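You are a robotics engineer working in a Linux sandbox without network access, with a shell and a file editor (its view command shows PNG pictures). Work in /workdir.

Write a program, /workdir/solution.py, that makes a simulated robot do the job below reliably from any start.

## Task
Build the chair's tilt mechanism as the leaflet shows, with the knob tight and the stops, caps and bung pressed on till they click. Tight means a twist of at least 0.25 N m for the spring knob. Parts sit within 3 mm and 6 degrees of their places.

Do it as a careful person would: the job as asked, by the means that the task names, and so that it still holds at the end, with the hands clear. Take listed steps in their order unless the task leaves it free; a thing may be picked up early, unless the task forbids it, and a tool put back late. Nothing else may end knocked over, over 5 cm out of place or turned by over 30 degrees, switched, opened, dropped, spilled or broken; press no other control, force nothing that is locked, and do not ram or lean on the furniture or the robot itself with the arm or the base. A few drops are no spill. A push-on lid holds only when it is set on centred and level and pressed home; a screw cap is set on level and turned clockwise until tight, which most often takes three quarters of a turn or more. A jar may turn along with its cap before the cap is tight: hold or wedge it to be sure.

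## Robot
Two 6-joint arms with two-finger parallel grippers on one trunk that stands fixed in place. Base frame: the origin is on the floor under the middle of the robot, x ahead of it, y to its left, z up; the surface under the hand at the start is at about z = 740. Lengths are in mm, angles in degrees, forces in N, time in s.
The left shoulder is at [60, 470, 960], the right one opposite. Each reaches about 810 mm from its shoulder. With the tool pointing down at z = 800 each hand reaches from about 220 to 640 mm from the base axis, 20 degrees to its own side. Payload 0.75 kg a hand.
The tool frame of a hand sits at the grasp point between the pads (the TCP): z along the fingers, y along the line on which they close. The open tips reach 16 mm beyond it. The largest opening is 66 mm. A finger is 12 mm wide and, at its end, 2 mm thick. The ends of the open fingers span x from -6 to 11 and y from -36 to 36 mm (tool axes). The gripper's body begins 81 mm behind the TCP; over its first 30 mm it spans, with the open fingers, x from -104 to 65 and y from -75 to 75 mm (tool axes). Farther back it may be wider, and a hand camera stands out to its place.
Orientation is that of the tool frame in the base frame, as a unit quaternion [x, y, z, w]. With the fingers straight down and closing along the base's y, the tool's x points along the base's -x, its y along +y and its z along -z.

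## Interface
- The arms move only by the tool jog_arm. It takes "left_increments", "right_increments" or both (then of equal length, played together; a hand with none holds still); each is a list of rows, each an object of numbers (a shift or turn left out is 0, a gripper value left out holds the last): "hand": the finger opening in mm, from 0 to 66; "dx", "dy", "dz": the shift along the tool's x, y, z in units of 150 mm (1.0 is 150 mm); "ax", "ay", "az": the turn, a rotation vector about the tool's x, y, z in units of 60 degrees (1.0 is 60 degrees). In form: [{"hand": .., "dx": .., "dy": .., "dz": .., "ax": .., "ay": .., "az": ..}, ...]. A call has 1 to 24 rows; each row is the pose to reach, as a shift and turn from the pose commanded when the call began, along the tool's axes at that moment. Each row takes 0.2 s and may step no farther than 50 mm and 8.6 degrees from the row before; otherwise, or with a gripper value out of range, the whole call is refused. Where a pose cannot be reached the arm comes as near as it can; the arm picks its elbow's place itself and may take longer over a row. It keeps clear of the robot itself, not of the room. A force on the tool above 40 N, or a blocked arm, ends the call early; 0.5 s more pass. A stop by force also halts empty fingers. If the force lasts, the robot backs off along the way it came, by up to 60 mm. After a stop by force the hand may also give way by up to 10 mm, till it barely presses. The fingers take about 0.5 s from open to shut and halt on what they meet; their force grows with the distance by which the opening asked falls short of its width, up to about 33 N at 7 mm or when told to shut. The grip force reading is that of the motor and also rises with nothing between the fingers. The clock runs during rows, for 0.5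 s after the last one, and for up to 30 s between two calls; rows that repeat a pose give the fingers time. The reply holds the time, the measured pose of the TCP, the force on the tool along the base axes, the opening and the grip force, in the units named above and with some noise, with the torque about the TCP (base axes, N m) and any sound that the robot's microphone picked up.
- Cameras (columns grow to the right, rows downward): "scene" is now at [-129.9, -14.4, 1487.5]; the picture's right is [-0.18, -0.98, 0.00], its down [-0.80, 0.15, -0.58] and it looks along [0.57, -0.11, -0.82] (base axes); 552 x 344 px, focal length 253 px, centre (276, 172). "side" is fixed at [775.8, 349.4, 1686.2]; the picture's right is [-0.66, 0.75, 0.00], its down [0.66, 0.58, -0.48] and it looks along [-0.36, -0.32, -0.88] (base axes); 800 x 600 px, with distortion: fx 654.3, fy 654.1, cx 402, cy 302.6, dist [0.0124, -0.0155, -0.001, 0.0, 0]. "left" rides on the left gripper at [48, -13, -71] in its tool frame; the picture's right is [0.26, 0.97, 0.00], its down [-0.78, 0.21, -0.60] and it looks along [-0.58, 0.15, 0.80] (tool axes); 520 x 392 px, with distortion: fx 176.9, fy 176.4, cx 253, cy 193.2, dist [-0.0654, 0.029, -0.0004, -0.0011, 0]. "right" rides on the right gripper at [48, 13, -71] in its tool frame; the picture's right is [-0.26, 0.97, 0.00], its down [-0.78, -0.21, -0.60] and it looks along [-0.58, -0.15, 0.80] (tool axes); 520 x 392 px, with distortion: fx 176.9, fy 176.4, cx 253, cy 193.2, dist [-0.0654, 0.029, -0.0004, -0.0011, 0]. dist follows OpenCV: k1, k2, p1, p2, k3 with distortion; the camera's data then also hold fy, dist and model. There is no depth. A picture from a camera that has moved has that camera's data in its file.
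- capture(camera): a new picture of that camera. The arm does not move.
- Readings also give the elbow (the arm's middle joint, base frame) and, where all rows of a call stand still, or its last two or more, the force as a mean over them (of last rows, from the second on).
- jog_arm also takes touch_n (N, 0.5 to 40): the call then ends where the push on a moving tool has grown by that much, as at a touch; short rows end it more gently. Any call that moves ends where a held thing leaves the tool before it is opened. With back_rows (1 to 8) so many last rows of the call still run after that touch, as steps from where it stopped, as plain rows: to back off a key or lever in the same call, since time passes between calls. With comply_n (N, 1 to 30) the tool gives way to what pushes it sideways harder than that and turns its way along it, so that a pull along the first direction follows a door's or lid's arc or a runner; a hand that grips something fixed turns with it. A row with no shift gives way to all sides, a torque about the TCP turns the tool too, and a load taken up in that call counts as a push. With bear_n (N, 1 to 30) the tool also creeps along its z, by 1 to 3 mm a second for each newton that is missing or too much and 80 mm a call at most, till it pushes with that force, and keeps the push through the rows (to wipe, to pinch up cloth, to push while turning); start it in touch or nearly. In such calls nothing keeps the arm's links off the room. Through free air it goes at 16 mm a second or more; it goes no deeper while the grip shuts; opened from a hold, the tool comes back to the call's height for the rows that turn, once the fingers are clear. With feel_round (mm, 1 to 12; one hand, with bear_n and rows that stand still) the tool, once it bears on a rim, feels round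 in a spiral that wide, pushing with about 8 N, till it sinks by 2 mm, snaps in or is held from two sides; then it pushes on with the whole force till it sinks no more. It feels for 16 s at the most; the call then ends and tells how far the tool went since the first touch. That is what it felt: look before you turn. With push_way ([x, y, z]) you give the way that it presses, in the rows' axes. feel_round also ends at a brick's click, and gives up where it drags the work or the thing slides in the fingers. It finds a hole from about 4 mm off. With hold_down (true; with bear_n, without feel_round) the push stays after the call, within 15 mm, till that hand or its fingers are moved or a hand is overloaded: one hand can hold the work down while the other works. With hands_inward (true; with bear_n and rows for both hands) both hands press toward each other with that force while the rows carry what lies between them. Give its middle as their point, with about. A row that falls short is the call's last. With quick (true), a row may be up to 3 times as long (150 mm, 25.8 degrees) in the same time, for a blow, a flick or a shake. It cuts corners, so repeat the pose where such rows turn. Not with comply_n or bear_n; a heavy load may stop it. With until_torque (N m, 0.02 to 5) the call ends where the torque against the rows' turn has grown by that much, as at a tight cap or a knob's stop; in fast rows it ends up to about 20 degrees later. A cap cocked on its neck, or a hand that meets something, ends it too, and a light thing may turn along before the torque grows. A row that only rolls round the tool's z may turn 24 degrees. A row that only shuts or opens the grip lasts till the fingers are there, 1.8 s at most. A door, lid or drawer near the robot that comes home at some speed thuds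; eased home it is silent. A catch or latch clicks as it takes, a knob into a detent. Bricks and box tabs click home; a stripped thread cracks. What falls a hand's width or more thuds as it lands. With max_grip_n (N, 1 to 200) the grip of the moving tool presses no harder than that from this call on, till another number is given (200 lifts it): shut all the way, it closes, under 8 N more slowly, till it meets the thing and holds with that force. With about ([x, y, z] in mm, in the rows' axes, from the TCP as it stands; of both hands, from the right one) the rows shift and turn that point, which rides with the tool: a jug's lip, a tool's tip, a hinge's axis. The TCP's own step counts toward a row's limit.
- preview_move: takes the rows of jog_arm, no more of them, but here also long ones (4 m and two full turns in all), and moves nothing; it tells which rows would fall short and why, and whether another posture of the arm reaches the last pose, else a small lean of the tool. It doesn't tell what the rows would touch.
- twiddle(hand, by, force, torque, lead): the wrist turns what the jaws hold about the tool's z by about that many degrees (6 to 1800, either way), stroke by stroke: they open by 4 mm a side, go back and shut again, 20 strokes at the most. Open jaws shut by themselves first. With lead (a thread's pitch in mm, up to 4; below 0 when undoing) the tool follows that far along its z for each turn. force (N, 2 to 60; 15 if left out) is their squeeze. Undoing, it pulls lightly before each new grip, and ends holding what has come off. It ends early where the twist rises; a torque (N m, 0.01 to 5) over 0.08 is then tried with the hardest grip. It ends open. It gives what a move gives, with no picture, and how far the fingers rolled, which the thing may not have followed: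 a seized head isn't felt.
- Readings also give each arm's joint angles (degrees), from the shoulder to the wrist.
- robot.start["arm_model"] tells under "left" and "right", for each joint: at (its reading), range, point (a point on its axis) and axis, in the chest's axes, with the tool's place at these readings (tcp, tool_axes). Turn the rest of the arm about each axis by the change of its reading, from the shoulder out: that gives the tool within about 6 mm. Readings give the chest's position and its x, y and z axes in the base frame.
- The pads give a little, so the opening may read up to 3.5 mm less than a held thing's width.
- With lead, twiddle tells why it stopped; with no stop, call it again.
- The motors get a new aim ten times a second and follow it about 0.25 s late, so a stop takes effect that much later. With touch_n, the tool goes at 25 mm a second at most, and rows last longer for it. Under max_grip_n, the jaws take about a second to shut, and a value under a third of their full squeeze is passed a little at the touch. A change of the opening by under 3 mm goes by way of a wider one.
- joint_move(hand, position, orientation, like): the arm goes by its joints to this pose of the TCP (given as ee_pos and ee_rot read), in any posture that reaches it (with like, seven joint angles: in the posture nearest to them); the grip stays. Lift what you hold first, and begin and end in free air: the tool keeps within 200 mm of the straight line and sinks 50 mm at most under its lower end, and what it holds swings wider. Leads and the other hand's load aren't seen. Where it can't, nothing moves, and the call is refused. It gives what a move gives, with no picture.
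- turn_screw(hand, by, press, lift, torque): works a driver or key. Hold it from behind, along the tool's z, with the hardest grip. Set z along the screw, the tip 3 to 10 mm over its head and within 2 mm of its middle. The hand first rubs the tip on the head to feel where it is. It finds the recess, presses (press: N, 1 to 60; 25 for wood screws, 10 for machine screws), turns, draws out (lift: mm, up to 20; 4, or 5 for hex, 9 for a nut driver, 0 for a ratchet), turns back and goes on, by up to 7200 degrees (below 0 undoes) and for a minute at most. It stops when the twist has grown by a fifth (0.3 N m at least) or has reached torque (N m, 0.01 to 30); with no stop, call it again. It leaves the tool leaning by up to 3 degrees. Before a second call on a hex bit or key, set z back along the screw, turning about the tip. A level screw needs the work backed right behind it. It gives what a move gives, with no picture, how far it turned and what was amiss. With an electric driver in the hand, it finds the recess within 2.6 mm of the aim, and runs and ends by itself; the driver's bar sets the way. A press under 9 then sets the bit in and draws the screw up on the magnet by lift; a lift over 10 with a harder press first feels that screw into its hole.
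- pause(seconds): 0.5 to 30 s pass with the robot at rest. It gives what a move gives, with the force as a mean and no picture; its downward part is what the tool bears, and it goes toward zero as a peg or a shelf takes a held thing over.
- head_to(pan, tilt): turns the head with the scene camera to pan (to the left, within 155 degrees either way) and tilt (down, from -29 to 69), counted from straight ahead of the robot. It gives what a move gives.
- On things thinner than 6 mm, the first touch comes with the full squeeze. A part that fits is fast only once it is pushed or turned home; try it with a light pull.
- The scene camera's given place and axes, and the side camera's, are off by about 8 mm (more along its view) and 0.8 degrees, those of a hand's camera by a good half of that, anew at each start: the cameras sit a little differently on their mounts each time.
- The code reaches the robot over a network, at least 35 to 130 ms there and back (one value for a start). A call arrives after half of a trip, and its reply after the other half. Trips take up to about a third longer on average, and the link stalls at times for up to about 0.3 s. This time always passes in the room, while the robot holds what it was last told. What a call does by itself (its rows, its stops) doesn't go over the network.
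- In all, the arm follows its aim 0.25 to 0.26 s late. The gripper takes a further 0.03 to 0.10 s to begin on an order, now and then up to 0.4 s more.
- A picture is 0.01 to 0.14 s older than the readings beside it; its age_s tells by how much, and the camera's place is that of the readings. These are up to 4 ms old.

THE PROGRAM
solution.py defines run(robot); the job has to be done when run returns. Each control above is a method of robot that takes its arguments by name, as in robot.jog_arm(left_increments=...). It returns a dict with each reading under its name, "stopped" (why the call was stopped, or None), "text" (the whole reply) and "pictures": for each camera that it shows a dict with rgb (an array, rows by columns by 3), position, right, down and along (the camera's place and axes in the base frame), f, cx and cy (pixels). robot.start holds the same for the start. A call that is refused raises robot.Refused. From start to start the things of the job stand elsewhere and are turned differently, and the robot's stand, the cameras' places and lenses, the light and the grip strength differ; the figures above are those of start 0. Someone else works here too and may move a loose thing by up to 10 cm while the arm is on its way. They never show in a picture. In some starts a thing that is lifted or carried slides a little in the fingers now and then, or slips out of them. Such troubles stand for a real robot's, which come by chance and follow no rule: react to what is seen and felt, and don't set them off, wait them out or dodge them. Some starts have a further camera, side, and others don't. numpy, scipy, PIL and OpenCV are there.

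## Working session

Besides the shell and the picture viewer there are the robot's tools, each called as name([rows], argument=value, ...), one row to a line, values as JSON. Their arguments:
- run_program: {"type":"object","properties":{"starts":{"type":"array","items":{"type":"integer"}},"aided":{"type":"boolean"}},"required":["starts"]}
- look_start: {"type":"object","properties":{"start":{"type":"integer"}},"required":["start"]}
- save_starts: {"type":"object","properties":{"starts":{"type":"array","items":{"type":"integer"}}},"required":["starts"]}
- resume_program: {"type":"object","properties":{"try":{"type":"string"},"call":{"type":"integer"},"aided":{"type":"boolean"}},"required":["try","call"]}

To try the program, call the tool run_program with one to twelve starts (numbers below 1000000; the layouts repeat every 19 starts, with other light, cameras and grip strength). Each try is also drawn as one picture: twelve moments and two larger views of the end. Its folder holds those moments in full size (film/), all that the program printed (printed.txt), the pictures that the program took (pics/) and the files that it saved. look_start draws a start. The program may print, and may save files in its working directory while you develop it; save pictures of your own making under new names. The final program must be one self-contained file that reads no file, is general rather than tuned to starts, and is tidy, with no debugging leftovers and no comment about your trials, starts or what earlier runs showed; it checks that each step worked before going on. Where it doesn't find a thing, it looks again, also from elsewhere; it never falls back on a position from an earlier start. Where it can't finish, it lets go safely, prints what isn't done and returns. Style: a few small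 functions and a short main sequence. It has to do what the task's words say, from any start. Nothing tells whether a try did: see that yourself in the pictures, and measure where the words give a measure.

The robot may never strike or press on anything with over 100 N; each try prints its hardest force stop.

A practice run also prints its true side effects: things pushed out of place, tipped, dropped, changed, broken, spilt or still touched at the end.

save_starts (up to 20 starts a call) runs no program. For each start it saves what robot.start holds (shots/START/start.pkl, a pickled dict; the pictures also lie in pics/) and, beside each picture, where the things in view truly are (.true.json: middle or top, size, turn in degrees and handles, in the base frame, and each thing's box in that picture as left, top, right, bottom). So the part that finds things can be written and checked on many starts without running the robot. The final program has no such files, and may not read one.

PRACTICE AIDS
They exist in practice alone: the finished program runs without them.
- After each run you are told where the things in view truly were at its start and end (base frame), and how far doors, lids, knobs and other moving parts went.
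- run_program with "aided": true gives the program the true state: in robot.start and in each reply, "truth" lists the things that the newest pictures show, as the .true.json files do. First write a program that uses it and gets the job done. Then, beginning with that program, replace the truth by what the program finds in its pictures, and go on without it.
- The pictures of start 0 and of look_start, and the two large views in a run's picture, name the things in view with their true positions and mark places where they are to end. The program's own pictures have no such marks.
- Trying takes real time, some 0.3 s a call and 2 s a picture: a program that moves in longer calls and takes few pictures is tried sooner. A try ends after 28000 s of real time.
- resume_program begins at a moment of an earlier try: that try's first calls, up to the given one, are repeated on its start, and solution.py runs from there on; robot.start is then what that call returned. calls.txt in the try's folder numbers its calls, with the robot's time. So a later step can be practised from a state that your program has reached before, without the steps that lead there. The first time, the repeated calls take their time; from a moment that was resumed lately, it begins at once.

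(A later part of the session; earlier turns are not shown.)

```bash
cd /workdir; cat src/parts.py src/arm.py
```

```text
from edge import *

TABLE, TRAY, CRADLE = 740.0, 752.0, 776.0
PEGS = [(-19, -72, 0), (19, -72, 0), (12, 90, 0)]
PIVOT, STUD = np.array([0, -10, 30.0]), np.array([0, 46, 0.0])


def plate_model():
    solids = [box((-75, 75), (-110, 110), (0, 4), "dark"), Rod(4.8, 4, 58, "veil", STUD),
              Rod(5, 58, 91, "steel", STUD), Rod((5, 4), 91, 92, "steel", STUD)]
    solids += [Rod(4, 0, 4, None, (x, y, 0)) for x in (-60, 60) for y in (-95, 95)]
    solids += [Rod(2.5, 11.5, 11.8, "steel", peg) for peg in PEGS]
    for x in (-1, 1):
        solids += [box((31.3 * x, 45.1 * x), (-26, 6), (4, 19), "dark"),
                   Rod(16, 31.3 * x, 45.1 * x, "dark", PIVOT, X), Rod(8.3, 31.3 * x, 45.1 * x, None, PIVOT, X)]
    return solids


def rocker_model():
    barrel, socket = (0, -56, 14), (0, -107, 0)
    return [box((-30, 30), (-132, -68.4), (0, 28), "steel"), box((-26, 26), (-68.4, 54), (0, 7), "steel"),
            Rod(13.8, -30, 30, "steel", barrel, X), Rod(18, 28, 50, "steel", socket), Rod(14, 28, 50, None, socket),
            Rod(5.8, 0, 7, None), box((-30, 30), (-112, -104), (10, 18), None), Rod(5.2, -30, 30, None, barrel, X)]


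def cap_model(radius, height, bore, paint):
    return [Rod((radius - 0.7, radius), 0, 0.7, paint), Rod(radius, 0.7, height - 0.9, paint),
            Rod((radius, radius - 0.9), height - 0.9, height, paint), Rod(bore, 0, height - 4, None)]


def finger_model(side, paint):
    wedge = [(x, y, 16) for x in (8.5, -1.6) for y in (0, 0.3)] + grid((19.9, -17.4), (3.9, 21.4), (-36,)).tolist()
    root = [(x, y, z) for y in (4, 24.5) for x, z in ((20, -36), (-17.4, -36), (27, -56), (21, -80), (-22, -80), (-22, -52))]
    return [Block(np.multiply(wedge, (1, side, 1)), paint), Block(np.multiply(root, (1, side, 1)), "veil"),
            Rod(13.5, 4.5 * side, 24.5 * side, "veil", (14.8, 0, -51.2), Y)]


MODELS = {
    "plate": plate_model(),
    "rocker": rocker_model(),
    "stop": cap_model(8.6, 12, 2.6, "yellow"),
    "bush": [Rod((7.1, 7.85), 0, 1, "white"), Rod(7.85, 1, 14, "white"), Rod(11.85, 14, 22, "white"), Rod(5.2, 0, 22, None)],
    "pin": [Rod((3.4, 4.9), 0, 3, "brass"), Rod(4.9, 3, 122, "brass"), Rod(9.55, 122, 137, "brass")],
    "pin cap": cap_model(10.1, 18, 5.2, "red"),
    "lever": [Rod((2.6, 3.6), 0, 2, "steel"), Rod(3.6, 2, 152, "steel"), Rod(6.5, 73, 77, "steel"),
              box((-6, 6), (-15.3, 15.3), (151, 198), "dark")],
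    "lever cap": cap_model(8.1, 18, 3.8, "blue"),
    "seat": [Rod(18.4, 0, 6.5, "brass"), Rod(10.2, 6.5, 12, "brass"), Rod(5.5, 0, 12, None)],
    "spring": [Rod((13.9, 15.1), 0, 1.7, "green"), Rod(15.1, 1.7, 42.3, "green"), Rod((15.1, 13.9), 42.3, 44, "green"),
               Rod(11.5, 0, 44, None)],
    "washer": [Rod(18.2, 0, 5, "white"), Rod(5.8, 0, 5, None)],
    "knob": [Rod(23.7, 0, 27, "dark"), Rod((22.3, 19.7), 27, 32, "dark")],
    "bung": [Rod(13.7, 0, 13, "orange"), Rod(18, 13, 25, "orange")],
}
FINGERS = {side: finger_model(side, "veil") for side in (-1, 1)}
RAIL = ([box((-40, 40), (8, 30), (5, 10), "veil")], np.eye(4))


def corners(name):
    return np.vstack([apply(s.place, s.corners) for s in MODELS[name] if s.paint])


def middle(name):
    return (corners(name).min(0) + corners(name).max(0)) / 2


def skin(name):
    """Points all over the part."""
    return np.vstack([apply(s.place, s.edges(1000 * X, 8)[:, :3]) for s in MODELS[name] if s.paint])


def shell(low, high, step):
    """Points on the walls between two level rectangles, each given as (x from, x to, y from, y to, z)."""
    points = []
    for x0, x1, y0, y1, z in np.linspace(low, high, int(abs(high[4] - low[4]) / step) + 2):
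        xs, ys = (np.linspace(a, b, int(abs(b - a) / step) + 2) for a, b in ((x0, x1), (y0, y1)))
        points += [grid(xs, (y0, y1), (z,)), grid((x0, x1), ys, (z,))]
    return np.unique(np.vstack(points), axis=0)


FINGER_SHELL = np.vstack([shell((-1.6, 8.5, 0, 2, 16), (-17.4, 20, 3.9, 21.4, -36), 4),
                          shell((-22, 28, 4, 24.5, -42), (-22, 28, 4, 24.5, -80), 7)])
BODY_SHELL = np.vstack([shell((-35, 35, -75, 75, -81), (-35, 35, -75, 75, -150), 14),
                        shell((-104, -35, -25, 25, -103), (-104, -35, -25, 25, -150), 14),
                        shell((30, 66, -35, 35, -66), (30, 66, -35, 35, -110), 12),
                        grid(np.arange(-35, 36, 7), np.linspace(-75, 75, 22), [-81]),
                        grid(np.linspace(-104, -35, 11), np.linspace(-25, 25, 8), [-103]),
                        grid(np.linspace(30, 66, 6), np.arange(-35, 36, 7), [-66])])


def hand_model(opening):
    fingers = [Block(s.corners + side * opening / 2 * Y, "veil") for side in (-1, 1) for s in FINGERS[side][:2]]
    return fingers + [box((-35, 35), (-75, 75), (-210, -81), "veil"), box((-104, -35), (-25, 25), (-150, -103), "veil"),
                      box((30, 66), (-35, 35), (-110, -66), "veil")]


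def hand_shell(openings):
    finger = np.vstack([FINGER_SHELL + Y * opening / 2 for opening in np.ravel(openings)])
    return np.vstack([finger, finger * (1, -1, 1), BODY_SHELL])


class Kind:
    """How a part is handled. It goes in along its -z, with the end at its origin first.

    spot: where the pads take it; width: its width there; beyond: how far the tips pass that spot;
    entry: how far from its place it meets the rim that it must pass; force: the hardest push that it may need;
    leans: the angles between tool and part for fitting it, the best one first; tilts: how it can rest;
    support: what the other hand does meanwhile; spins: the turns about its z that leave it the same, if it is
    not round; stage: how far from its place a rod is taken anew, and where; bore: the radius of a blind hole.
    """

    def __init__(self, spot, width, beyond, entry, force, leans, tilts, support=None, spins=None, stage=None, bore=0, clicks=False):
        self.spot, self.width, self.beyond, self.entry, self.force = np.array(spot, float), width, beyond, entry, force
        self.leans, self.tilts, self.support, self.spins, self.stage, self.bore = leans, tilts, support, spins, stage, bore
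        self.clicks = clicks


DOWN, LEVEL = (15, 0, 5, 10, 20, 25, 30, 35), (-55, -45, -50, -60, -65)
KINDS = {
    "stop": Kind((0, 0, 8), 17, 4.5, 8, 6, DOWN, (0, 90), bore=2.6, clicks=True),
    "rocker": Kind((0, -107, 41), 36, 9, 76, 8, DOWN, (0,), spins=(0,)),
    "bush": Kind((0, 0, 21), 23.7, 4, 13.5, 8, LEVEL, (0, 82, 180), "brace"),
    "pin": Kind((0, 0, 80), 10, 5, 122, 8, (-50, *LEVEL), (88,), "back", stage=(54, 132)),
    "pin cap": Kind((0, 0, 13), 20, 3, 15, 8, LEVEL, (0, 90), "back", bore=5.2, clicks=True),
    "lever": Kind((0, 0, 55), 7, 5, 74.5, 8, (-50, *LEVEL), (89,), "brace", spins=(0, 180), stage=(32, 90)),
    "lever cap": Kind((0, 0, 13), 16, 2, 14.5, 8, LEVEL, (0, 90), "back", bore=3.8, clicks=True),
    "seat": Kind((0, 0, 4.5), 37, 3, 69, 6, DOWN, (0, 180)),
    "spring": Kind((0, 0, 30), 30.5, 10, 8.5, 6, DOWN, (0, 90)),
    "washer": Kind((0, 0, 3), 36.4, 3.5, 18.5, 6, DOWN, (0,)),
    "knob": Kind((0, 0, 23), 47, 9, 14, 4, (0,), (0, 90), bore=5.5),
    "bung": Kind((0, 0, 20), 36, 4.5, 13, 6, DOWN, (0, 65, 180), clicks=True),
}


def sideways(x, y, side):
    return pose((x, y, PIVOT[2]), frame(side * X, Z))


STEPS = [("stop", pose(np.add(peg, 4 * Z))) for peg in PEGS] + [
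    ("rocker", pose(STUD + 16 * Z)),
    ("bush", sideways(31.1, PIVOT[1], 1)),
    ("bush", sideways(-31.1, PIVOT[1], -1)),
    ("pin", sideways(-69, PIVOT[1], 1)),
    ("pin cap", sideways(-53.1, PIVOT[1], -1)),
    ("lever", sideways(44.5, -62, -1)),
    ("lever cap", sideways(30, -62, 1)),
    ("seat", pose(STUD + 23 * Z)),
    ("spring", pose(STUD + 29.5 * Z)),
    ("washer", pose(STUD + 73.5 * Z)),
    ("knob", pose(STUD + 78.5 * Z)),
    ("bung", pose(PIVOT + (0, -51, 23))),
]
from parts import *
def say(*a): #dbg
    with open("out.txt", "a") as f: print(*a, file=f) #dbg
import re
from scipy.optimize import least_squares

JOINTS = [0, 1, 3, 4, 5, 6]
PLAY = np.array([0.26, 0.68, 0.42, 0.1, 0.1, 0.2])
SAFE = 910.0
SAG = np.array([0, 0.55, 0, 0, 0, 0])
STIFFNESS = np.array([78, 190, 212, 44, 66, 25.0])


class Trouble(Exception):
    """Something did not go as planned."""


def gap_between(A, B):
    """Shift and turn from A to B along the base axes."""
    return np.r_[B[:3, 3] - A[:3, 3], Rotation.from_matrix(B[:3, :3] @ A[:3, :3].T).as_rotvec(degrees=True)]


def between(A, B, share):
    d = gap_between(A, B) * share
    return pose(A[:3, 3] + d[:3], to_pose(d)[:3, :3] @ A[:3, :3])


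class Chain:
    """An arm's kinematics; joint angles are in degrees."""

    def __init__(self, start, hand):
        model, chest = start["arm_model"][hand], np.array(start["chest position"])
        self.at, self.range = np.array(model["at"])[JOINTS], np.array(model["range"])[JOINTS]
        self.points, self.axes = np.array(model["point"])[JOINTS] + chest, unit(np.array(model["axis"])[JOINTS])
        self.tool = pose(model["tcp"] + chest, Rotation.from_matrix(np.transpose(model["tool_axes"])).as_matrix())

    def place(self, q):
        """The tool's pose, and how it changes with each joint."""
        turns = Rotation.from_rotvec(self.axes * (q - self.at)[:, None], degrees=True).as_matrix()
        R, p, axes, points = np.eye(3), np.zeros(3), np.zeros((6, 3)), np.zeros((6, 3))
        for k, (step, axis, point) in enumerate(zip(turns, self.axes, self.points)):
            axes[k], points[k] = R @ axis, R @ point + p
            R, p = R @ step, p + R @ (point - step @ point)
        T = pose(p, R) @ self.tool
        return T, np.vstack([np.radians(np.cross(axes, T[:3, 3] - points)).T, axes.T])

    def solve(self, T, q):
        """The joint angles near q that give the pose T, or None."""
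        q = np.array(q, float)
        for _ in range(30):
            now, J = self.place(q)
            miss = gap_between(now, T)
            if np.abs(miss).max() < 0.005:
                inside = np.all((q > self.range[:, 0] + 3) & (q < self.range[:, 1] - 3))
                return q if inside else None
            step = np.linalg.solve(J.T @ J + 1e-4 * np.eye(6), J.T @ miss)
            q += step * min(1, 25 / np.abs(step).max())
        return None

    def posture(self, T):
        """Joint angles for the pose T with the elbow up and the wrist bent down, or None."""
        upper, fore, hand = (np.linalg.norm(b - a) for a, b in ((self.points[1], self.points[2]),
                             (self.points[2], self.points[4]), (self.points[4], self.tool[:3, 3])))
        wrist = T[:3, 3] - hand * T[:3, 2] - self.points[1]
        far = np.linalg.norm(wrist)
        if not 150 < far < upper + fore - 5:
            return None
        slope = np.degrees(np.arccos(wrist[2] / far))
        lift = np.degrees(np.arccos((upper ** 2 + far ** 2 - fore ** 2) / (2 * upper * far)))
        drop = np.degrees(np.arccos((fore ** 2 + far ** 2 - upper ** 2) / (2 * fore * far)))
        shoulder = slope - lift - np.degrees(np.arccos(unit(self.points[2] - self.points[1])[2])) + self.at[1]
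        q = np.array([np.degrees(np.arctan2(wrist[1], wrist[0])) * self.axes[0, 2], shoulder, slope + drop - shoulder, 0, 0, 0])
        straight, J = self.place(q)
        F = frame(J[3:, 3], np.cross(J[3:, 4], J[3:, 3]))
        q[3:] = Rotation.from_matrix(F.T @ T[:3, :3] @ straight[:3, :3].T @ F).as_euler("ZYZ", degrees=True)
        q[5] *= np.sign(J[3:, 3] @ J[3:, 5])
        return self.solve(T, q) if q[4] > 12 and abs(q[3]) < 135 else None


def tool_axes(heading, pitch):
    """Fingers that close level, the camera's side toward the heading, and the tips swung that way by pitch."""
    return turn(Z, heading) @ turn(Y, -pitch) @ np.diag([1.0, -1, -1])


class Arm:
    """One arm with its hand camera. Poses are true ones, as far as the readings' errors are known."""

    def __init__(self, robot, hand, sounds):
        self.robot, self.hand, self.side, self.sounds = robot, hand, 1 if hand == "left" else -1, sounds
        self.chain = Chain(robot.start, hand)
        self.read(robot.start)
        self.mount = inv(self.chain.place(self.q)[0]) @ View(robot.start["pictures"][hand]).place
        self.aim, self.error, self.white, self.busy = self.q + SAG, np.zeros(9), np.ones(3), None

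    def read(self, reply):
        self.reply, self.gap = reply, reply[self.hand + "_finger_gap"]
        q = np.array(reply[self.hand + "_joint angles"])[JOINTS]
        told = pose(reply[self.hand + "_ee_pos"], Rotation.from_quat(reply[self.hand + "_ee_rot"]).as_matrix())
        now, J = self.chain.place(q)
        self.q = q + np.linalg.solve(J.T @ J + 0.3 * np.eye(6), J.T @ gap_between(now, told))

    def true(self, q=None, error=None):
        q, error = self.q if q is None else q, self.error if error is None else error
        return pose(error[6:]) @ self.chain.place(q + error[:6])[0]

    def solve(self, T, near):
        q = self.chain.solve(pose(-self.error[6:]) @ T, near + self.error[:6])
        return None if q is None else q - self.error[:6]

    def reach(self, T):
        q = self.solve(T, self.q)
        if q is None:
            raise Trouble("a pose is out of reach")
        return q

    def posture(self, T):
        q = self.chain.posture(pose(-self.error[6:]) @ T)
        return None if q is None else q - self.error[:6]

    def listen(self, reply):
        """Notes the sounds of parts that click on or come off."""
        self.sounds += re.findall(r"\b(snap|pop)\b", reply["text"])
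        return reply

    def jog(self, aims, grip=None, **options):
        """Commands these joint angles, one row each; tells whether they ran through without a stop on torque."""
        back = inv(self.chain.place(self.aim)[0])
        rows = [to_vector(back @ self.chain.place(q)[0]) / (150, 150, 150, 60, 60, 60) for q in aims]
        rows = [dict(zip(("dx", "dy", "dz", "ax", "ay", "az"), map(float, row))) for row in rows]
        if grip is not None:
            rows[0]["hand"] = float(grip)
        self.read(self.listen(self.robot.jog_arm(**{self.hand + "_increments": rows}, **options)))
        self.aim = self.q + SAG if self.reply["stopped"] else np.array(aims[-1])
        if self.reply["stopped"] and not (options and "torque" in self.reply["stopped"]):
            raise Trouble("the %s arm was stopped: %s" % (self.hand, self.reply["stopped"]))
        return not self.reply["stopped"]

    def follow(self, path, grip=None, trust=0.7):
        """Runs along joint angles, leading each joint by its friction, and learns from where it ends."""
        aims, last, lead = [], self.q, self.aim - self.q - SAG
        for q in path:
            moves = np.clip((np.abs(q - last) - 0.02) / 0.06, 0, 1)
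            lead = moves * np.sign(q - last) * PLAY + (1 - moves) * np.clip(lead, -PLAY, PLAY)
            aims.append(q + SAG + lead)
            last = q
        aims = self.subdivide([self.aim] + aims)
        for k in range(0, len(aims), 20):
            rows = aims[k:k + 20]
            self.jog(rows + rows[-1:] * (k + 20 >= len(aims)), grip)
        self.aim = self.aim + trust * (self.q - path[-1])

    def subdivide(self, aims):
        out = []
        for a, b in zip(aims, aims[1:]):
            d = gap_between(self.chain.place(a)[0], self.chain.place(b)[0])
            n = int(max(np.linalg.norm(d[:3]) / 44, np.linalg.norm(d[3:]) / 7.6, np.abs(b - a).max() / 12)) + 1
            out += [a + (b - a) * (k + 1) / n for k in range(n)]
        return out

    def line(self, T, step):
        """Joint angles along the straight way to T, as far as the arm can go, and whether that is all the way."""
        path, A = [self.q], self.true()
        d = gap_between(A, T)
        n = int(max(np.linalg.norm(d[:3]) / step, np.linalg.norm(d[3:]) / 6)) + 1
        for k in range(n):
            q = self.solve(between(A, T, (k + 1) / n), path[-1])
            if q is None or np.abs(q - path[-1]).max() > 45:
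                break
            path.append(q)
        return path, len(path) > n

    def move(self, T, grip=None, within=None, step=30.0, trust=0.7):
        """Goes straight to T, and corrects until it is within so many mm."""
        for _ in range(5):
            path, whole = self.line(T, step)
            if not whole:
                raise Trouble("a pose is out of reach")
            self.follow(path[1:], grip, trust)
            if within is None or np.linalg.norm(gap_between(self.true(), T) * (1, 1, 1, 0.5, 0.5, 0.5)) < within:
                break

    def retreat(self, shift):
        """Goes off by this shift, and upward where the arm cannot."""
        T = pose(shift) @ self.true()
        path = self.line(T, 10)[0]
        self.follow(path + self.climb(path[-1], T[2, 3])[1:])

    def land(self, T, way, at=(0, 0, 0), first=()):
        """Comes up to T along the way, each joint from one side, till this point of the tool lands well."""
        q = self.reach(T)
        back = self.reach(pose(-4 * way) @ T) - q
        back = np.sign(back) * np.maximum(np.abs(back), 0.3)
        for _ in range(4):
            self.follow([*first, q + back, q + back, q + back / 2, q])
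            miss, first = apply(self.true(), at) - apply(T, at), ()
            say('  land', miss)
            if np.linalg.norm(miss - way * (miss @ way) / 2) < 1:
                break

    def roll(self, by, step, **options):
        """Turns the last joint alone."""
        shares = np.linspace(0, by, int(abs(by) / step) + 2)[1:]
        return self.jog([self.aim + (0, 0, 0, 0, 0, share) for share in shares], **options)

    def travel(self, T, grip=None, height=SAFE):
        """Goes up, over by its joints, and down to T."""
        end = self.posture(T)
        if end is None:
            raise Trouble("a pose is out of reach")
        rise, sink = self.climb(self.q, height), self.climb(end, height)
        over = np.linspace(rise[-1], sink[-1], int(np.abs(rise[-1] - sink[-1]).max() / 6) + 2)[1:]
        for q in over[:-1]:
            while self.true(q)[2, 3] < height - 15:
                q[1] -= 1
        self.follow(rise[1:] + list(over) + sink[-2::-1], grip)

    def climb(self, q, height):
        """Joint angles from q up to a height: straight as far as the arm reaches, then by the shoulder."""
        path = [q]
        while self.true(path[-1])[2, 3] < height - 1:
            T = self.true(path[-1])
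            q = self.solve(pose(Z * min(30, height - T[2, 3])) @ T, path[-1])
            smooth = q is not None and np.abs(q - path[-1]).max() < 20
            path.append(q if smooth else path[-1] - (0, 2.5, 0, 0, 0, 0))
        return path

    def push(self, force, q, at=(0, 0, 10), way=None, steps=3):
        """Leans the soft joints beyond the angles q so far that a point of the tool pushes with this force.

        Each joint is also led by its friction, for a move along the way.
        """
        T, J = self.chain.place(q)
        levers = np.degrees(J[:3]) + np.cross(J[3:].T, T[:3, :3] @ at).T
        lean = np.degrees(levers.T @ force / 1000 / STIFFNESS)
        rates = np.linalg.solve(J.T @ J + 1e-3 * np.eye(6), J[:3].T @ unit(force if way is None else way))
        aim = q + SAG + lean + PLAY * np.clip(rates / 0.015, -1, 1)
        self.jog(self.subdivide(list(np.linspace(self.aim, aim, steps + 1))) + [aim])

    def relax(self):
        self.push(np.zeros(3), self.q, steps=2)

    def grip(self, opening):
        self.jog([self.aim], opening)

    def look(self):
        """A picture, with the joint angles and the opening that go with it."""
        view = View(self.listen(self.robot.capture(camera=self.hand))["pictures"][self.hand])
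        view.q, view.gap = self.q, self.gap
        return self.situate(view)

    def situate(self, view):
        look_of.cache_clear()
        view.place, view.white, view.maps = self.true(view.q) @ self.mount, self.white, {}
        view.veils = [(FINGERS[s], inv(self.mount) @ pose(Y * s * view.gap / 2)) for s in (-1, 1)] + [RAIL]
        return view

    def outward(self, spot):
        return heading_of(spot - self.chain.points[1])

    def distance(self, spots):
        """How far the spots are from the shoulder, seen from above."""
        return np.linalg.norm(spots[..., :2] - self.chain.points[1, :2], axis=-1)

    def viewpoint(self, spot, heading, pitch, distance):
        """The tool pose from which the camera has the spot ahead of the fingers."""
        R = tool_axes(heading, pitch)
        return pose(spot - R @ (self.mount[:3, 3] + Z * distance), R)

    def park(self, grip=None):
        T = pose((360, 400 * self.side, 960), tool_axes(-120 * self.side, 0))
        if grip is not None or np.linalg.norm(gap_between(T, self.true())) > 30:
            self.travel(T, grip)

    def fit_mount(self, views):
        """Finds how the camera sits on the hand from the outlines of the fingers."""
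        fingers = {s: finger_model(s, "finger") for s in (-1, 1)}
        shifts, score = grid(*[np.arange(-13.5, 14, 1.5)] * 3), 0
        for view in views[:3]:
            for s in (-1, 1):
                T = inv(self.mount) @ pose(Y * s * view.gap / 2)
                moves = np.tile(T, (len(shifts), 1, 1))
                moves[:, :3, 3] -= shifts @ T[:3, :3].T
                score = score + scan(view, (fingers[s], T), [], moves, 2.5)
        first, nominal = shifts[np.argmax(score)], self.mount

        def mount(x):
            return pose(x[:3]) @ nominal @ to_pose(np.r_[0, 0, 0, x[3:]])

        def finger(view, s):
            return lambda x: inv(mount(x)) @ pose(Y * s * view.gap / 2)

        scenes = [(v, fingers[s], finger(v, s), lambda x, v=v, s=s: [(FINGERS[-s], finger(v, -s)(x))])
                  for v in views for s in (-1, 1)]
        x = fit(scenes, (8, 8, 8, 0.3, 0.3, 0.3), (5, 3, 2, 2), np.r_[first, 0, 0, 0], 1.5)[0]
        self.mount = mount(x)
```

```bash
cd /workdir; cat src/survey.py src/find.py src/plan.py
```

```text
from dbg import *

CELL = 2.5
FLOOR = np.stack(np.meshgrid(np.arange(150, 820, CELL), np.arange(-720, 720, CELL), indexing="ij"), -1)


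def paints_in(view, bodies):
    """The paint that every fourth pixel shows of these bodies."""
    h, w = view.rgb.shape[:2]
    pixels = grid(np.arange(1.5, h, 4), np.arange(1.5, w, 4))[:, ::-1]
    return cast(bodies, view.rays(pixels))[1].reshape(-1, (w + 2) // 4)


def enlarge(view, mask):
    """A coarse mask at the size of the picture, shrunk from its edges."""
    return cv2.resize(cv2.erode(mask.astype(np.float32), np.ones((3, 3))), view.rgb.shape[1::-1])


def how_well_seen(view, points):
    """The pixels of a grid of points in the room, and weights that tell how well the picture shows them."""
    if "clear" not in view.maps:
        view.maps["clear"] = enlarge(view, paints_in(view, view.veils) == "") > 0.5
    P = apply(inv(view.place), points).astype(np.float32)
    uv = view.pixels(P)
    weight = sample(view.maps["clear"].astype(np.float32), uv) * view.inside(uv, 8) * (P[..., 2] > 0)
    return uv, weight * (250 / np.linalg.norm(P, axis=2)) ** 3


def overhead(view, image, z):
    """The image as it lies on the level z, and how well each cell of that level is seen."""
    coarse = FLOOR[::4, ::4] + 1.5 * CELL
    uv, weight = how_well_seen(view, np.dstack([coarse, np.full(coarse.shape[:2], z)]))
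    uv, weight = (cv2.resize(a, FLOOR.shape[1::-1]) for a in (uv, cv2.erode(weight, np.ones((2, 2)))))
    return sample(image, uv), weight


def find_plate(view):
    """The plate's pose as the head sees it, but for half a turn."""
    dark, seen = overhead(view, look_of(view, "dark"), TABLE)
    dark = np.where(seen > 0, np.tanh(2 * (dark - np.percentile(dark[seen > 0], 40)) - 1), 0).astype(np.float32)
    cells, best = grid(*[np.arange(-64, 65) * CELL] * 2), (-np.inf,)
    for yaw in range(0, 180, 4):
        out = (np.abs(cells @ turn(Z, yaw)[:2, :2]) - (75, 110)).max(1).reshape(129, 129)
        inner, rim = (out < -2), (out > 2) & (out < 16)
        score = cv2.filter2D(dark, -1, (inner / inner.sum() - rim / rim.sum()).astype(np.float32))
        best = max(best, (score.max(), *FLOOR.reshape(-1, 2)[score.argmax()], yaw))
    return flat(*best[1:], TABLE)


def plate_in(view, guess, doubt):
    """The plate's pose in the camera from a guess in the room that may be so many mm off, and the share that fits."""
    T, plate = inv(view.place) @ guess, MODELS["plate"]
    if doubt:
        steps = np.arange(-doubt, doubt + 0.1, 4.0)
        moves = T @ np.array([flat(*g) for g in grid(steps, steps, np.arange(-12, 13, 3))])
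        T = moves[np.argmax(scan(view, (plate, T), view.veils, moves, 5, 9))]
    spread, reaches = ((10, 10, 10, 3, 3, 3), (16, 10, 6, 4, 3, 2)) if doubt else ((4, 4, 4, 1.5, 1.5, 1.5), (10, 6, 4, 3, 2))
    x, _, ((good, count),) = fit([(view, plate, lambda x: T @ to_pose(x), lambda x: view.veils)], spread, reaches)
    return T @ to_pose(x), good / max(count, 60)


def stud_score(view, T):
    steel, rest = ([s for s in MODELS["plate"] if (s.paint == "steel") == want] for want in (True, False))
    return scan(view, (steel, T), view.veils + [(rest, T)], T[None], 1.5, 2)[0]


def fit_errors(arms, sights, plate):
    """Finds the errors of both arms' readings from their sights of the plate; returns its pose."""
    def misses(x):
        at = flat(*x[18:], TABLE)
        out = [to_vector(inv(seen) @ inv(arm.true(q, x[9 * arms.index(arm):][:9]) @ arm.mount) @ at) * (1, 1, 1, 3, 3, 3)
               for arm, q, seen in sights]
        return np.r_[np.ravel(out), x[:18] / np.tile((1, 1, 1, 4, 4, 4, 8, 8, 8), 2)]

    found = least_squares(misses, np.r_[arms[0].error, arms[1].error, plate[:2, 3], heading_of(plate[:, 0])], loss="soft_l1")
    for k, arm in enumerate(arms):
        arm.error = found.x[9 * k:][:9]
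    say('   errors', np.abs(found.fun[:-18].reshape(-1, 6)).mean(0), np.abs(found.fun[:-18].reshape(-1, 6)).max(0))
    return flat(*found.x[18:], TABLE)


def tour(arm, spot):
    """Pictures of the spot from all round."""
    views, back = [], arm.outward(spot) + 180
    for turned, pitch, distance in ((50, -25, 230), (0, -40, 220), (-40, -25, 230), (-70, 0, 230),
                                    (-110, 35, 210), (-130, 20, 210), (-130, 45, 220)):
        for more, nearer in ((0, 0), (10, 0), (20, 0), (20, 40), (20, 80), (20, 120)):
            at = spot + nearer * turn(Z, back) @ X
            T = arm.viewpoint(at, back - turned * arm.side, pitch + (more if abs(turned) > 90 else -more), distance)
            T[2, 3] = max(T[2, 3], 875)
            if arm.posture(T) is not None:
                arm.travel(T, 10 if len(views) == 2 else 66, 875)
                views.append(arm.look())
                break
    return views


def sweep(arm):
    """Pictures of the table on the arm's side."""
    views = []
    for x, y, heading, pitch in ((500, 240, -120, 30), (550, 260, -90, 10), (540, 340, -30, 30), (460, 390, -30, 30),
                                 (420, 340, -90, 30), (370, 390, -90, -5)):
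        arm.travel(pose((x, y * arm.side, 940), tool_axes(heading * arm.side, pitch)), 66)
        views.append(arm.look())
    arm.park()
    return views


def calibrate(robot, arms):
    """Looks round, and finds the plate and the errors of the arms. Returns the plate's pose and the pictures."""
    for arm in arms:
        arm.park(66)
    robot.head_to(pan=0, tilt=52)
    plate = find_plate(View(robot.capture(camera="scene")["pictures"]["scene"]))
    tours, found = [(tour(arm, plate[:3, 3] + 20 * Z), sweep(arm)) for arm in arms], []
    for arm, (near, far) in zip(arms, tours):
        arm.white = colour_cast(near + far)
        arm.fit_mount([arm.situate(view) for view in near + far[:2]])
        found += [(arm, view, plate_in(arm.situate(view), plate, 56)[0]) for view in near]
    half = max((flat(0, 0, 0), flat(0, 0, 180)), key=lambda H: sum(stud_score(view, T @ H) for _, view, T in found))
    fits, plate = [(arm, view, *plate_in(view, view.place @ T @ half, 0)) for arm, view, T in found], plate @ half
    for least in (0.75, 0.7):
        sights = [(arm, view.q, T) for arm, view, T, share in fits if share > least]
        say(' '.join('%d' % (100 * f[-1]) for f in fits))
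        if min(sum(sight[0] is arm for sight in sights) for arm in arms) < 3:
            raise Trouble("the plate was not found")
        plate = fit_errors(arms, sights, plate)
        fits = [(arm, view, *plate_in(arm.situate(view), plate, 0)) for arm, view, _ in found]
    if np.median([f[-1] for f in fits]) < 0.6:
        raise Trouble("the plate did not lie still")
    return plate, [arm.situate(view) for arm, (near, far) in zip(arms, tours) for view in near + far]
from survey import *

TRAYS = {1: (334, 228), -1: (316, 210)}
LEAFLET = [Block([(x, y, z) for x, z in ((20, 0), (220, 0), (165, 260)) for y in (-275, 215)], "veil")]
HOMES = {"rocker": 760, "lever": CRADLE, "pin": CRADLE, "bush": CRADLE, "pin cap": CRADLE, "lever cap": CRADLE,
         "seat": 760, "washer": 762}


def mosaic(views, image_of, z):
    """The views' images, laid together on the level z."""
    total, weights = 0, 1e-3
    for view in views:
        image, weight = overhead(view, image_of(view), z)
        total, weights = total + image * weight, weights + weight
    return total / weights


def match(image, shape, rim):
    """How much higher the image is within the shape than just round it, wherever the shape is put."""
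    shape = np.pad(shape, rim + 1)
    far = cv2.distanceTransform(1 - shape, cv2.DIST_L2, 5)
    ring = (far > 1) & (far <= rim + 1)
    return cv2.filter2D(image, -1, (shape / shape.sum() - ring / ring.sum()).astype(np.float32))


def footprint(solids, T):
    polygons = [apply(T @ s.place, s.corners)[:, 1::-1] / CELL for s in solids]
    n = int(np.abs(np.vstack(polygons)).max()) + 1
    shape = np.zeros((2 * n + 1,) * 2, np.uint8)
    for points in polygons:
        cv2.fillConvexPoly(shape, cv2.convexHull(np.round((points + n) * 8).astype(np.int32)), 1, shift=3)
    return shape


class Tray:
    def __init__(self, views, side):
        self.side, self.half = side, np.divide(TRAYS[side], 2)
        self.solids = [box(self.half[0] * np.array((-1, 1)), self.half[1] * np.array((-1, 1)), (0, TRAY - TABLE), "wood")]
        wood, best = mosaic(views, lambda view: look_of(view, "wood").clip(0, 0.2), TRAY), (-np.inf,)
        for yaw in range(-25, 26):
            score = match(wood, footprint(self.solids, flat(0, 0, yaw)), 6) * (FLOOR[..., 1] * side > 0)
            best = max(best, (score.max(), *FLOOR.reshape(-1, 2)[score.argmax()], yaw))
        self.place = flat(*best[1:], TABLE)

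    def outside(self, points):
        """How far the points lie beyond the tray's rim."""
        return (np.abs((points[..., :2] - self.place[:2, 3]) @ self.place[:2, :2]) - self.half).max(-1)


class Table:
    """The table's near edge, the two trays, and the room that the leaflet takes behind them."""

    def __init__(self, views):
        self.trays = [Tray(views, side) for side in (1, -1)]
        behind = max(tray.place[0, 3] + tray.half[0] for tray in self.trays), np.mean([tray.place[1, 3] for tray in self.trays])
        self.bodies = [(tray.solids, tray.place) for tray in self.trays] + [(LEAFLET, flat(*behind, 0, TABLE))]
        bare = np.all([tray.outside(FLOOR) > 0 for tray in self.trays], axis=0) & (np.abs(FLOOR[..., 1]) < 450)
        self.edge = FLOOR[0, 0, 0]
        light = mosaic(views, lambda view: self.excess(view, "white", []), TABLE)
        rows = np.array([np.median(row[cells]) for row, cells in zip(light, bare)])[:bare.sum(1).clip(345).argmin() + 4]
        self.edge = FLOOR[np.argmax(np.cumsum(-0.15 - rows.clip(-0.3, 0))), 0, 0]

    def excess(self, view, paint, known):
        """How much more each pixel looks like the paint than is usual on the surface behind it."""
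        if ("ground", self.edge) not in view.maps:
            top = [box((self.edge, 900), (-660, 660), (TABLE - 1, TABLE), "table")]
            ground = paints_in(view, view.seen(self.bodies + known + [(top, np.eye(4))]))
            grounds = ("table", "wood", "dark")
            view.maps["ground", self.edge] = ([enlarge(view, ground != p) < 0.5 for p in grounds],
                                              enlarge(view, np.isin(ground, grounds)) > 0.5)
        look, (surfaces, shown) = look_of(view, paint), view.maps["ground", self.edge]
        usual = np.full_like(look, -9)
        for pixels in surfaces:
            some = look[::4, ::4][pixels[::4, ::4]]
            np.maximum(usual, np.median(some) if len(some) else 0, out=usual, where=pixels)
        return (look - usual) * shown

    def suits(self, tray, points):
        """Where a part may rest on this tray, or on the table if there is none."""
        if tray:
            return tray.outside(points) < 8
        return np.all([t.outside(points) > -8 for t in self.trays], axis=0) & (points[..., 0] > self.edge)


def resting(name, tilt, yaw):
    """The part's pose on the level zero with its middle over the origin; when it lies, it points along the yaw."""
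    R = turn(Z, yaw) @ turn(Y, -tilt)
    return pose((*(R @ -middle(name))[:2], -(corners(name) @ R[2]).min()), R)


def homes(name, trays):
    """The ways in which the part may lie on its stand, each with its tray."""
    turns = [tray.place[:3, :3] @ (frame(tray.side * Y, Z) if HOMES[name] == CRADLE else np.eye(3)) for tray in trays]
    return [(pose((*(R @ -middle(name))[:2], HOMES[name]), R), tray) for R, tray in zip(turns, trays)]


def rests(name, trays):
    """The ways in which the part may lie about, each with the tray that it needs, if any."""
    step = 8 if np.ptp(corners(name), axis=0).max() > 100 else 30
    return [(pose((TRAY if tray else TABLE) * Z) @ resting(name, tilt, yaw), tray) for tilt in KINDS[name].tilts
            for yaw in range(0, 180 if tilt == 90 else 360 if tilt % 180 or step < 30 else 1, step) for tray in (None, *trays)]


def all_rests(name, trays):
    return rests(name, trays) + (homes(name, trays) if name in HOMES else [])


def likely_spots(name, views, ways, table, taken, count):
    """The spots at which the pictures look most like the part."""
    best, maps = np.zeros(FLOOR.shape[:2]), {}
    for way in ways:
        z, score = 6 * round(apply(way[0], middle(name))[2] / 6), 0
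        for paint in {s.paint for s in MODELS[name]} - {None}:
            if (paint, z) not in maps:
                maps[paint, z] = mosaic(views, lambda view: table.excess(view, paint, taken).clip(0), z)
            score = score + match(maps[paint, z], footprint([s for s in MODELS[name] if s.paint == paint], way[0]), 3)
        best = np.maximum(best, score * table.suits(way[1], FLOOR))
    spots = []
    while len(spots) < count and best.max() > 0.03:
        spot = FLOOR.reshape(-1, 2)[best.argmax()]
        best[np.linalg.norm(FLOOR - spot, axis=2) < 22] = 0
        if all(clearance(np.c_[np.tile(spot, (7, 1)), np.linspace(748, 784, 7)], body) > 2 for body in taken):
            spots.append(spot)
    return spots


def best_views(views, point, count):
    """The views that have the point nearest and in the clear."""
    weights = [how_well_seen(view, point[None, None])[1].item() for view in views]
    return [views[k] for k in np.argsort(weights)[::-1][:count] if weights[k] > 0.15 * max(weights)]


def likeness(name, place, views, bodies, moves=np.eye(4)[None], width=1.5):
    """How much the pictures look like the part at this place, after each of these moves in the room."""
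    return np.mean([scan(v, (MODELS[name], inv(v.place) @ place), v.seen(bodies), inv(v.place) @ moves @ place, width, 2.5)
                    for v in views], axis=0)


def shifts(reach, step=1.5):
    return np.array([pose((x, y, 0)) for x, y in grid(*[np.arange(-reach, reach + 0.1, step)] * 2)])


def adjust(name, guess, views, bodies, spread, about=None, reaches=(6, 4, 3, 2)):
    """The part's pose from a guess whose spread is given along the axes of the pose 'about'."""
    about = pose(apply(guess, middle(name))) if about is None else about

    def where(x):
        return about @ to_pose(x) @ inv(about) @ guess

    scenes = [(v, MODELS[name], lambda x, v=v: inv(v.place) @ where(x), lambda x, o=v.seen(bodies): o) for v in views]
    x, _, counts = fit(scenes, spread, reaches, None, 1.5)
    adjust.last = x, np.sum(counts, axis=0) #dbg
    return where(x)


def identify(name, spot, views, ways, table, bodies, reach):
    """How much the pictures look like the part near the spot, and how it lies there."""
    ways = [pose((*spot, 0)) @ way[0] for way in ways if table.suits(way[1], spot)]
    views = best_views(views, apply(ways[0], middle(name)), 3) if ways else []
    if not views:
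        return 0, None
    moves = shifts(reach, max(1.5, reach / 18))
    scores = [likeness(name, T, views, bodies, moves, 2 + reach // 30) for T in ways]
    found = [moves[scores[k].argmax()] @ ways[k] for k in np.argsort(np.max(scores, axis=1))[::-1][:3]]
    sway = 12 if min(abs(tray.outside(spot)) for tray in table.trays) < KINDS[name].width / 2 + 5 else 2
    found = [adjust(name, T, views, bodies, (4, 4, 3, sway, sway, 8), reaches=(5, 4, 3, 2, 2)) for T in found]
    return max(((likeness(name, T, views, bodies)[0] + 0.03 * (T[2, 2] > 0.95), T) for T in found), key=lambda f: f[0])


def detect(name, views, ways, table, taken, count):
    """The likeliest poses of the part in the pictures, best first."""
    spots = likely_spots(name, views, ways, table, taken, count)
    found = [identify(name, spot, views, ways, table, table.bodies + taken, 7.5) for spot in spots]
    say('detect', name, *['%.2f(%d %d)' % (s, *T[:2, 3]) for s, T in found if s])
    return [T for score, T in sorted(found, key=lambda f: -f[0]) if score > 0.3]


def bore_seen(name, place, views):
    """Above zero if the pictures show the part's blind hole at the end where it should be and not at the other."""
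    size, total = corners(name).max(0), 0
    disc = np.array([(x, y, 0) for x, y in grid(*[np.linspace(-0.7, 0.7, 15) * size[0]] * 2) if np.hypot(x, y) < 0.7 * size[0]])
    for view in views:
        T = inv(view.place) @ place
        for sign, points in ((1, disc), (-1, disc + size[2] * Z)):
            dark = sample(look_of(view, "dark"), view.pixels(apply(T, points))[None])[0]
            inner = np.linalg.norm(disc, axis=1) < 0.45 * size[0]
            facing = sign * unit(apply(T, points.mean(0))) @ T[:3, 2]
            total += sign * max(facing - 0.15, 0) * (dark[inner].max() - np.percentile(dark, 30) - 0.25)
    return total
from find import *

GROUND = ([box((0, 1200), (-900, 900), (TABLE - 30, TABLE), "")], np.eye(4))


class Part:
    """A part with its pose, if it was found; sure tells whether that pose can be gone by."""

    def __init__(self, name, place, sure=False):
        self.name, self.kind, self.place, self.sure = name, KINDS[name], place, sure

    def middle(self):
        return apply(self.place, middle(self.name))


class Plan:
    """An arm, its grasp in the part's frame, and the pose that it brings the part to."""

    def __init__(self, cost, arm, grasp, goal):
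        self.cost, self.arm, self.grasp, self.goal = cost, arm, grasp, goal


def grasp(name, spin, lean, short=0):
    """The tool's pose in the part's frame. The knob is held on the wrist's axis, the others between the tips."""
    kind = KINDS[name]
    return pose(kind.spot, tool_axes(spin, lean)) @ pose((0 if name == "knob" else -3.3, 0, kind.beyond - 16 - short))


def strain(arm, T):
    """How awkward a pose is for the arm; infinite if it is out of reach."""
    q = arm.posture(T)
    if q is None:
        return np.inf
    return np.sum(np.maximum((30 - q[4], abs(q[3]) - 70, abs(q[5]) - 150, 50 - q[2], q[1] - 56), 0) / (12, 30, 12, 10, 2))


def crowding(T, openings, bodies):
    """How near the hand comes to the bodies; infinite if it meets one."""
    points = apply(T, hand_shell(openings))
    gaps = np.array([clearance(points, body) for body in bodies])
    return np.inf if gaps.min() < -0.5 else np.sum(6 * np.exp(-gaps / 3.5))


def ways_to_hold(arm, name, place, opening, bodies, clear_of, leans):
    """For each (spin, lean) with which the arm can hold the part there and get clear: its cost, and how short it must be."""
    kind, ways = KINDS[name], {}
    bodies = [b for b in bodies if clearance(apply(place, kind.spot)[None], b, 190) < 190]
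    first = 0 if kind.spins or abs(place[2, 2]) > 0.999 else heading_of(place[2])
    for spin in (0, 180) if kind.spins else first + np.arange(0, 360, 15):
        for lean in leans:
            T = place @ grasp(name, spin, lean)
            cost = 8 * abs(T[2, 1]) + strain(arm, T) if T[2, 2] < -0.55 and abs(T[2, 1]) < 0.55 else np.inf
            cost += strain(arm, clear_of(T)) if cost < np.inf else 0
            for short in np.arange(0, kind.beyond, 2) if cost < np.inf else ():
                crowd = crowding(T @ pose(-short * Z), (kind.width, opening), bodies)
                if crowd < np.inf:
                    ways[spin, lean] = cost + crowd + short, short
                    break
    return ways


def pairings(arm, part, goal, rise, bodies, leans, slack):
    """All ways to take the part and have it at the goal, where it may be askew by the slack."""
    kind = part.kind
    puts = ways_to_hold(arm, part.name, goal, kind.width + 8, bodies, lambda T: pose(rise) @ T, leans)
    picks = ways_to_hold(arm, part.name, part.place, min(kind.width + 12, 66), bodies, lambda T: T @ pose(-60 * Z),
                         {wrapped(lean + more) for _, lean in puts for more in range(-slack, slack + 1, 5)})
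    return [(a + b + abs(wrapped(lean - lean2)) / 8, spin, lean, max(short, short2), spin2, lean2)
            for (spin, lean), (a, short) in picks.items() for (spin2, lean2), (b, short2) in puts.items()
            if abs(wrapped(lean - lean2)) <= slack and (not kind.spins or (spin2 - spin) % 360 in kind.spins)]


def plan_fitting(arm, part, goal, bodies):
    """The best way to take the part and fit it with this arm, or None."""
    kind = part.kind
    out = kind.stage[0] if kind.stage else 0
    ways = pairings(arm, part, goal @ pose(out * Z), (kind.entry + 12 - out) * goal[:3, 2], bodies, set(kind.leans), 0)
    if not ways:
        return None
    cost, spin, lean, short, spin2, _ = min((way[0] + abs(way[2] - kind.leans[0]) / 12, *way[1:]) for way in ways)
    return Plan(cost, arm, grasp(part.name, spin, lean, short), goal @ flat(0, 0, spin2 - spin))


def plan_laying(arm, part, rest, bodies):
    """The best way to take the part and let it come to this rest, or None."""
    ways = pairings(arm, part, rest, 45 * Z, bodies, range(-180, 180, 10), 20)
    if not ways:
        return None
    cost, spin, lean, short, spin2, lean2 = min(ways)
    G, points = grasp(part.name, spin, lean, short), corners(part.name)
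    goal = rest @ grasp(part.name, spin2, lean2, short) @ inv(G)
    return Plan(cost, arm, G, pose((apply(rest, points)[:, 2].min() - apply(goal, points)[:, 2].min()) * Z) @ goal)


def fingertip_pose(point, heading, pitch):
    return pose(point, tool_axes(heading, pitch)) @ pose((-3.3, 0, -16))
```

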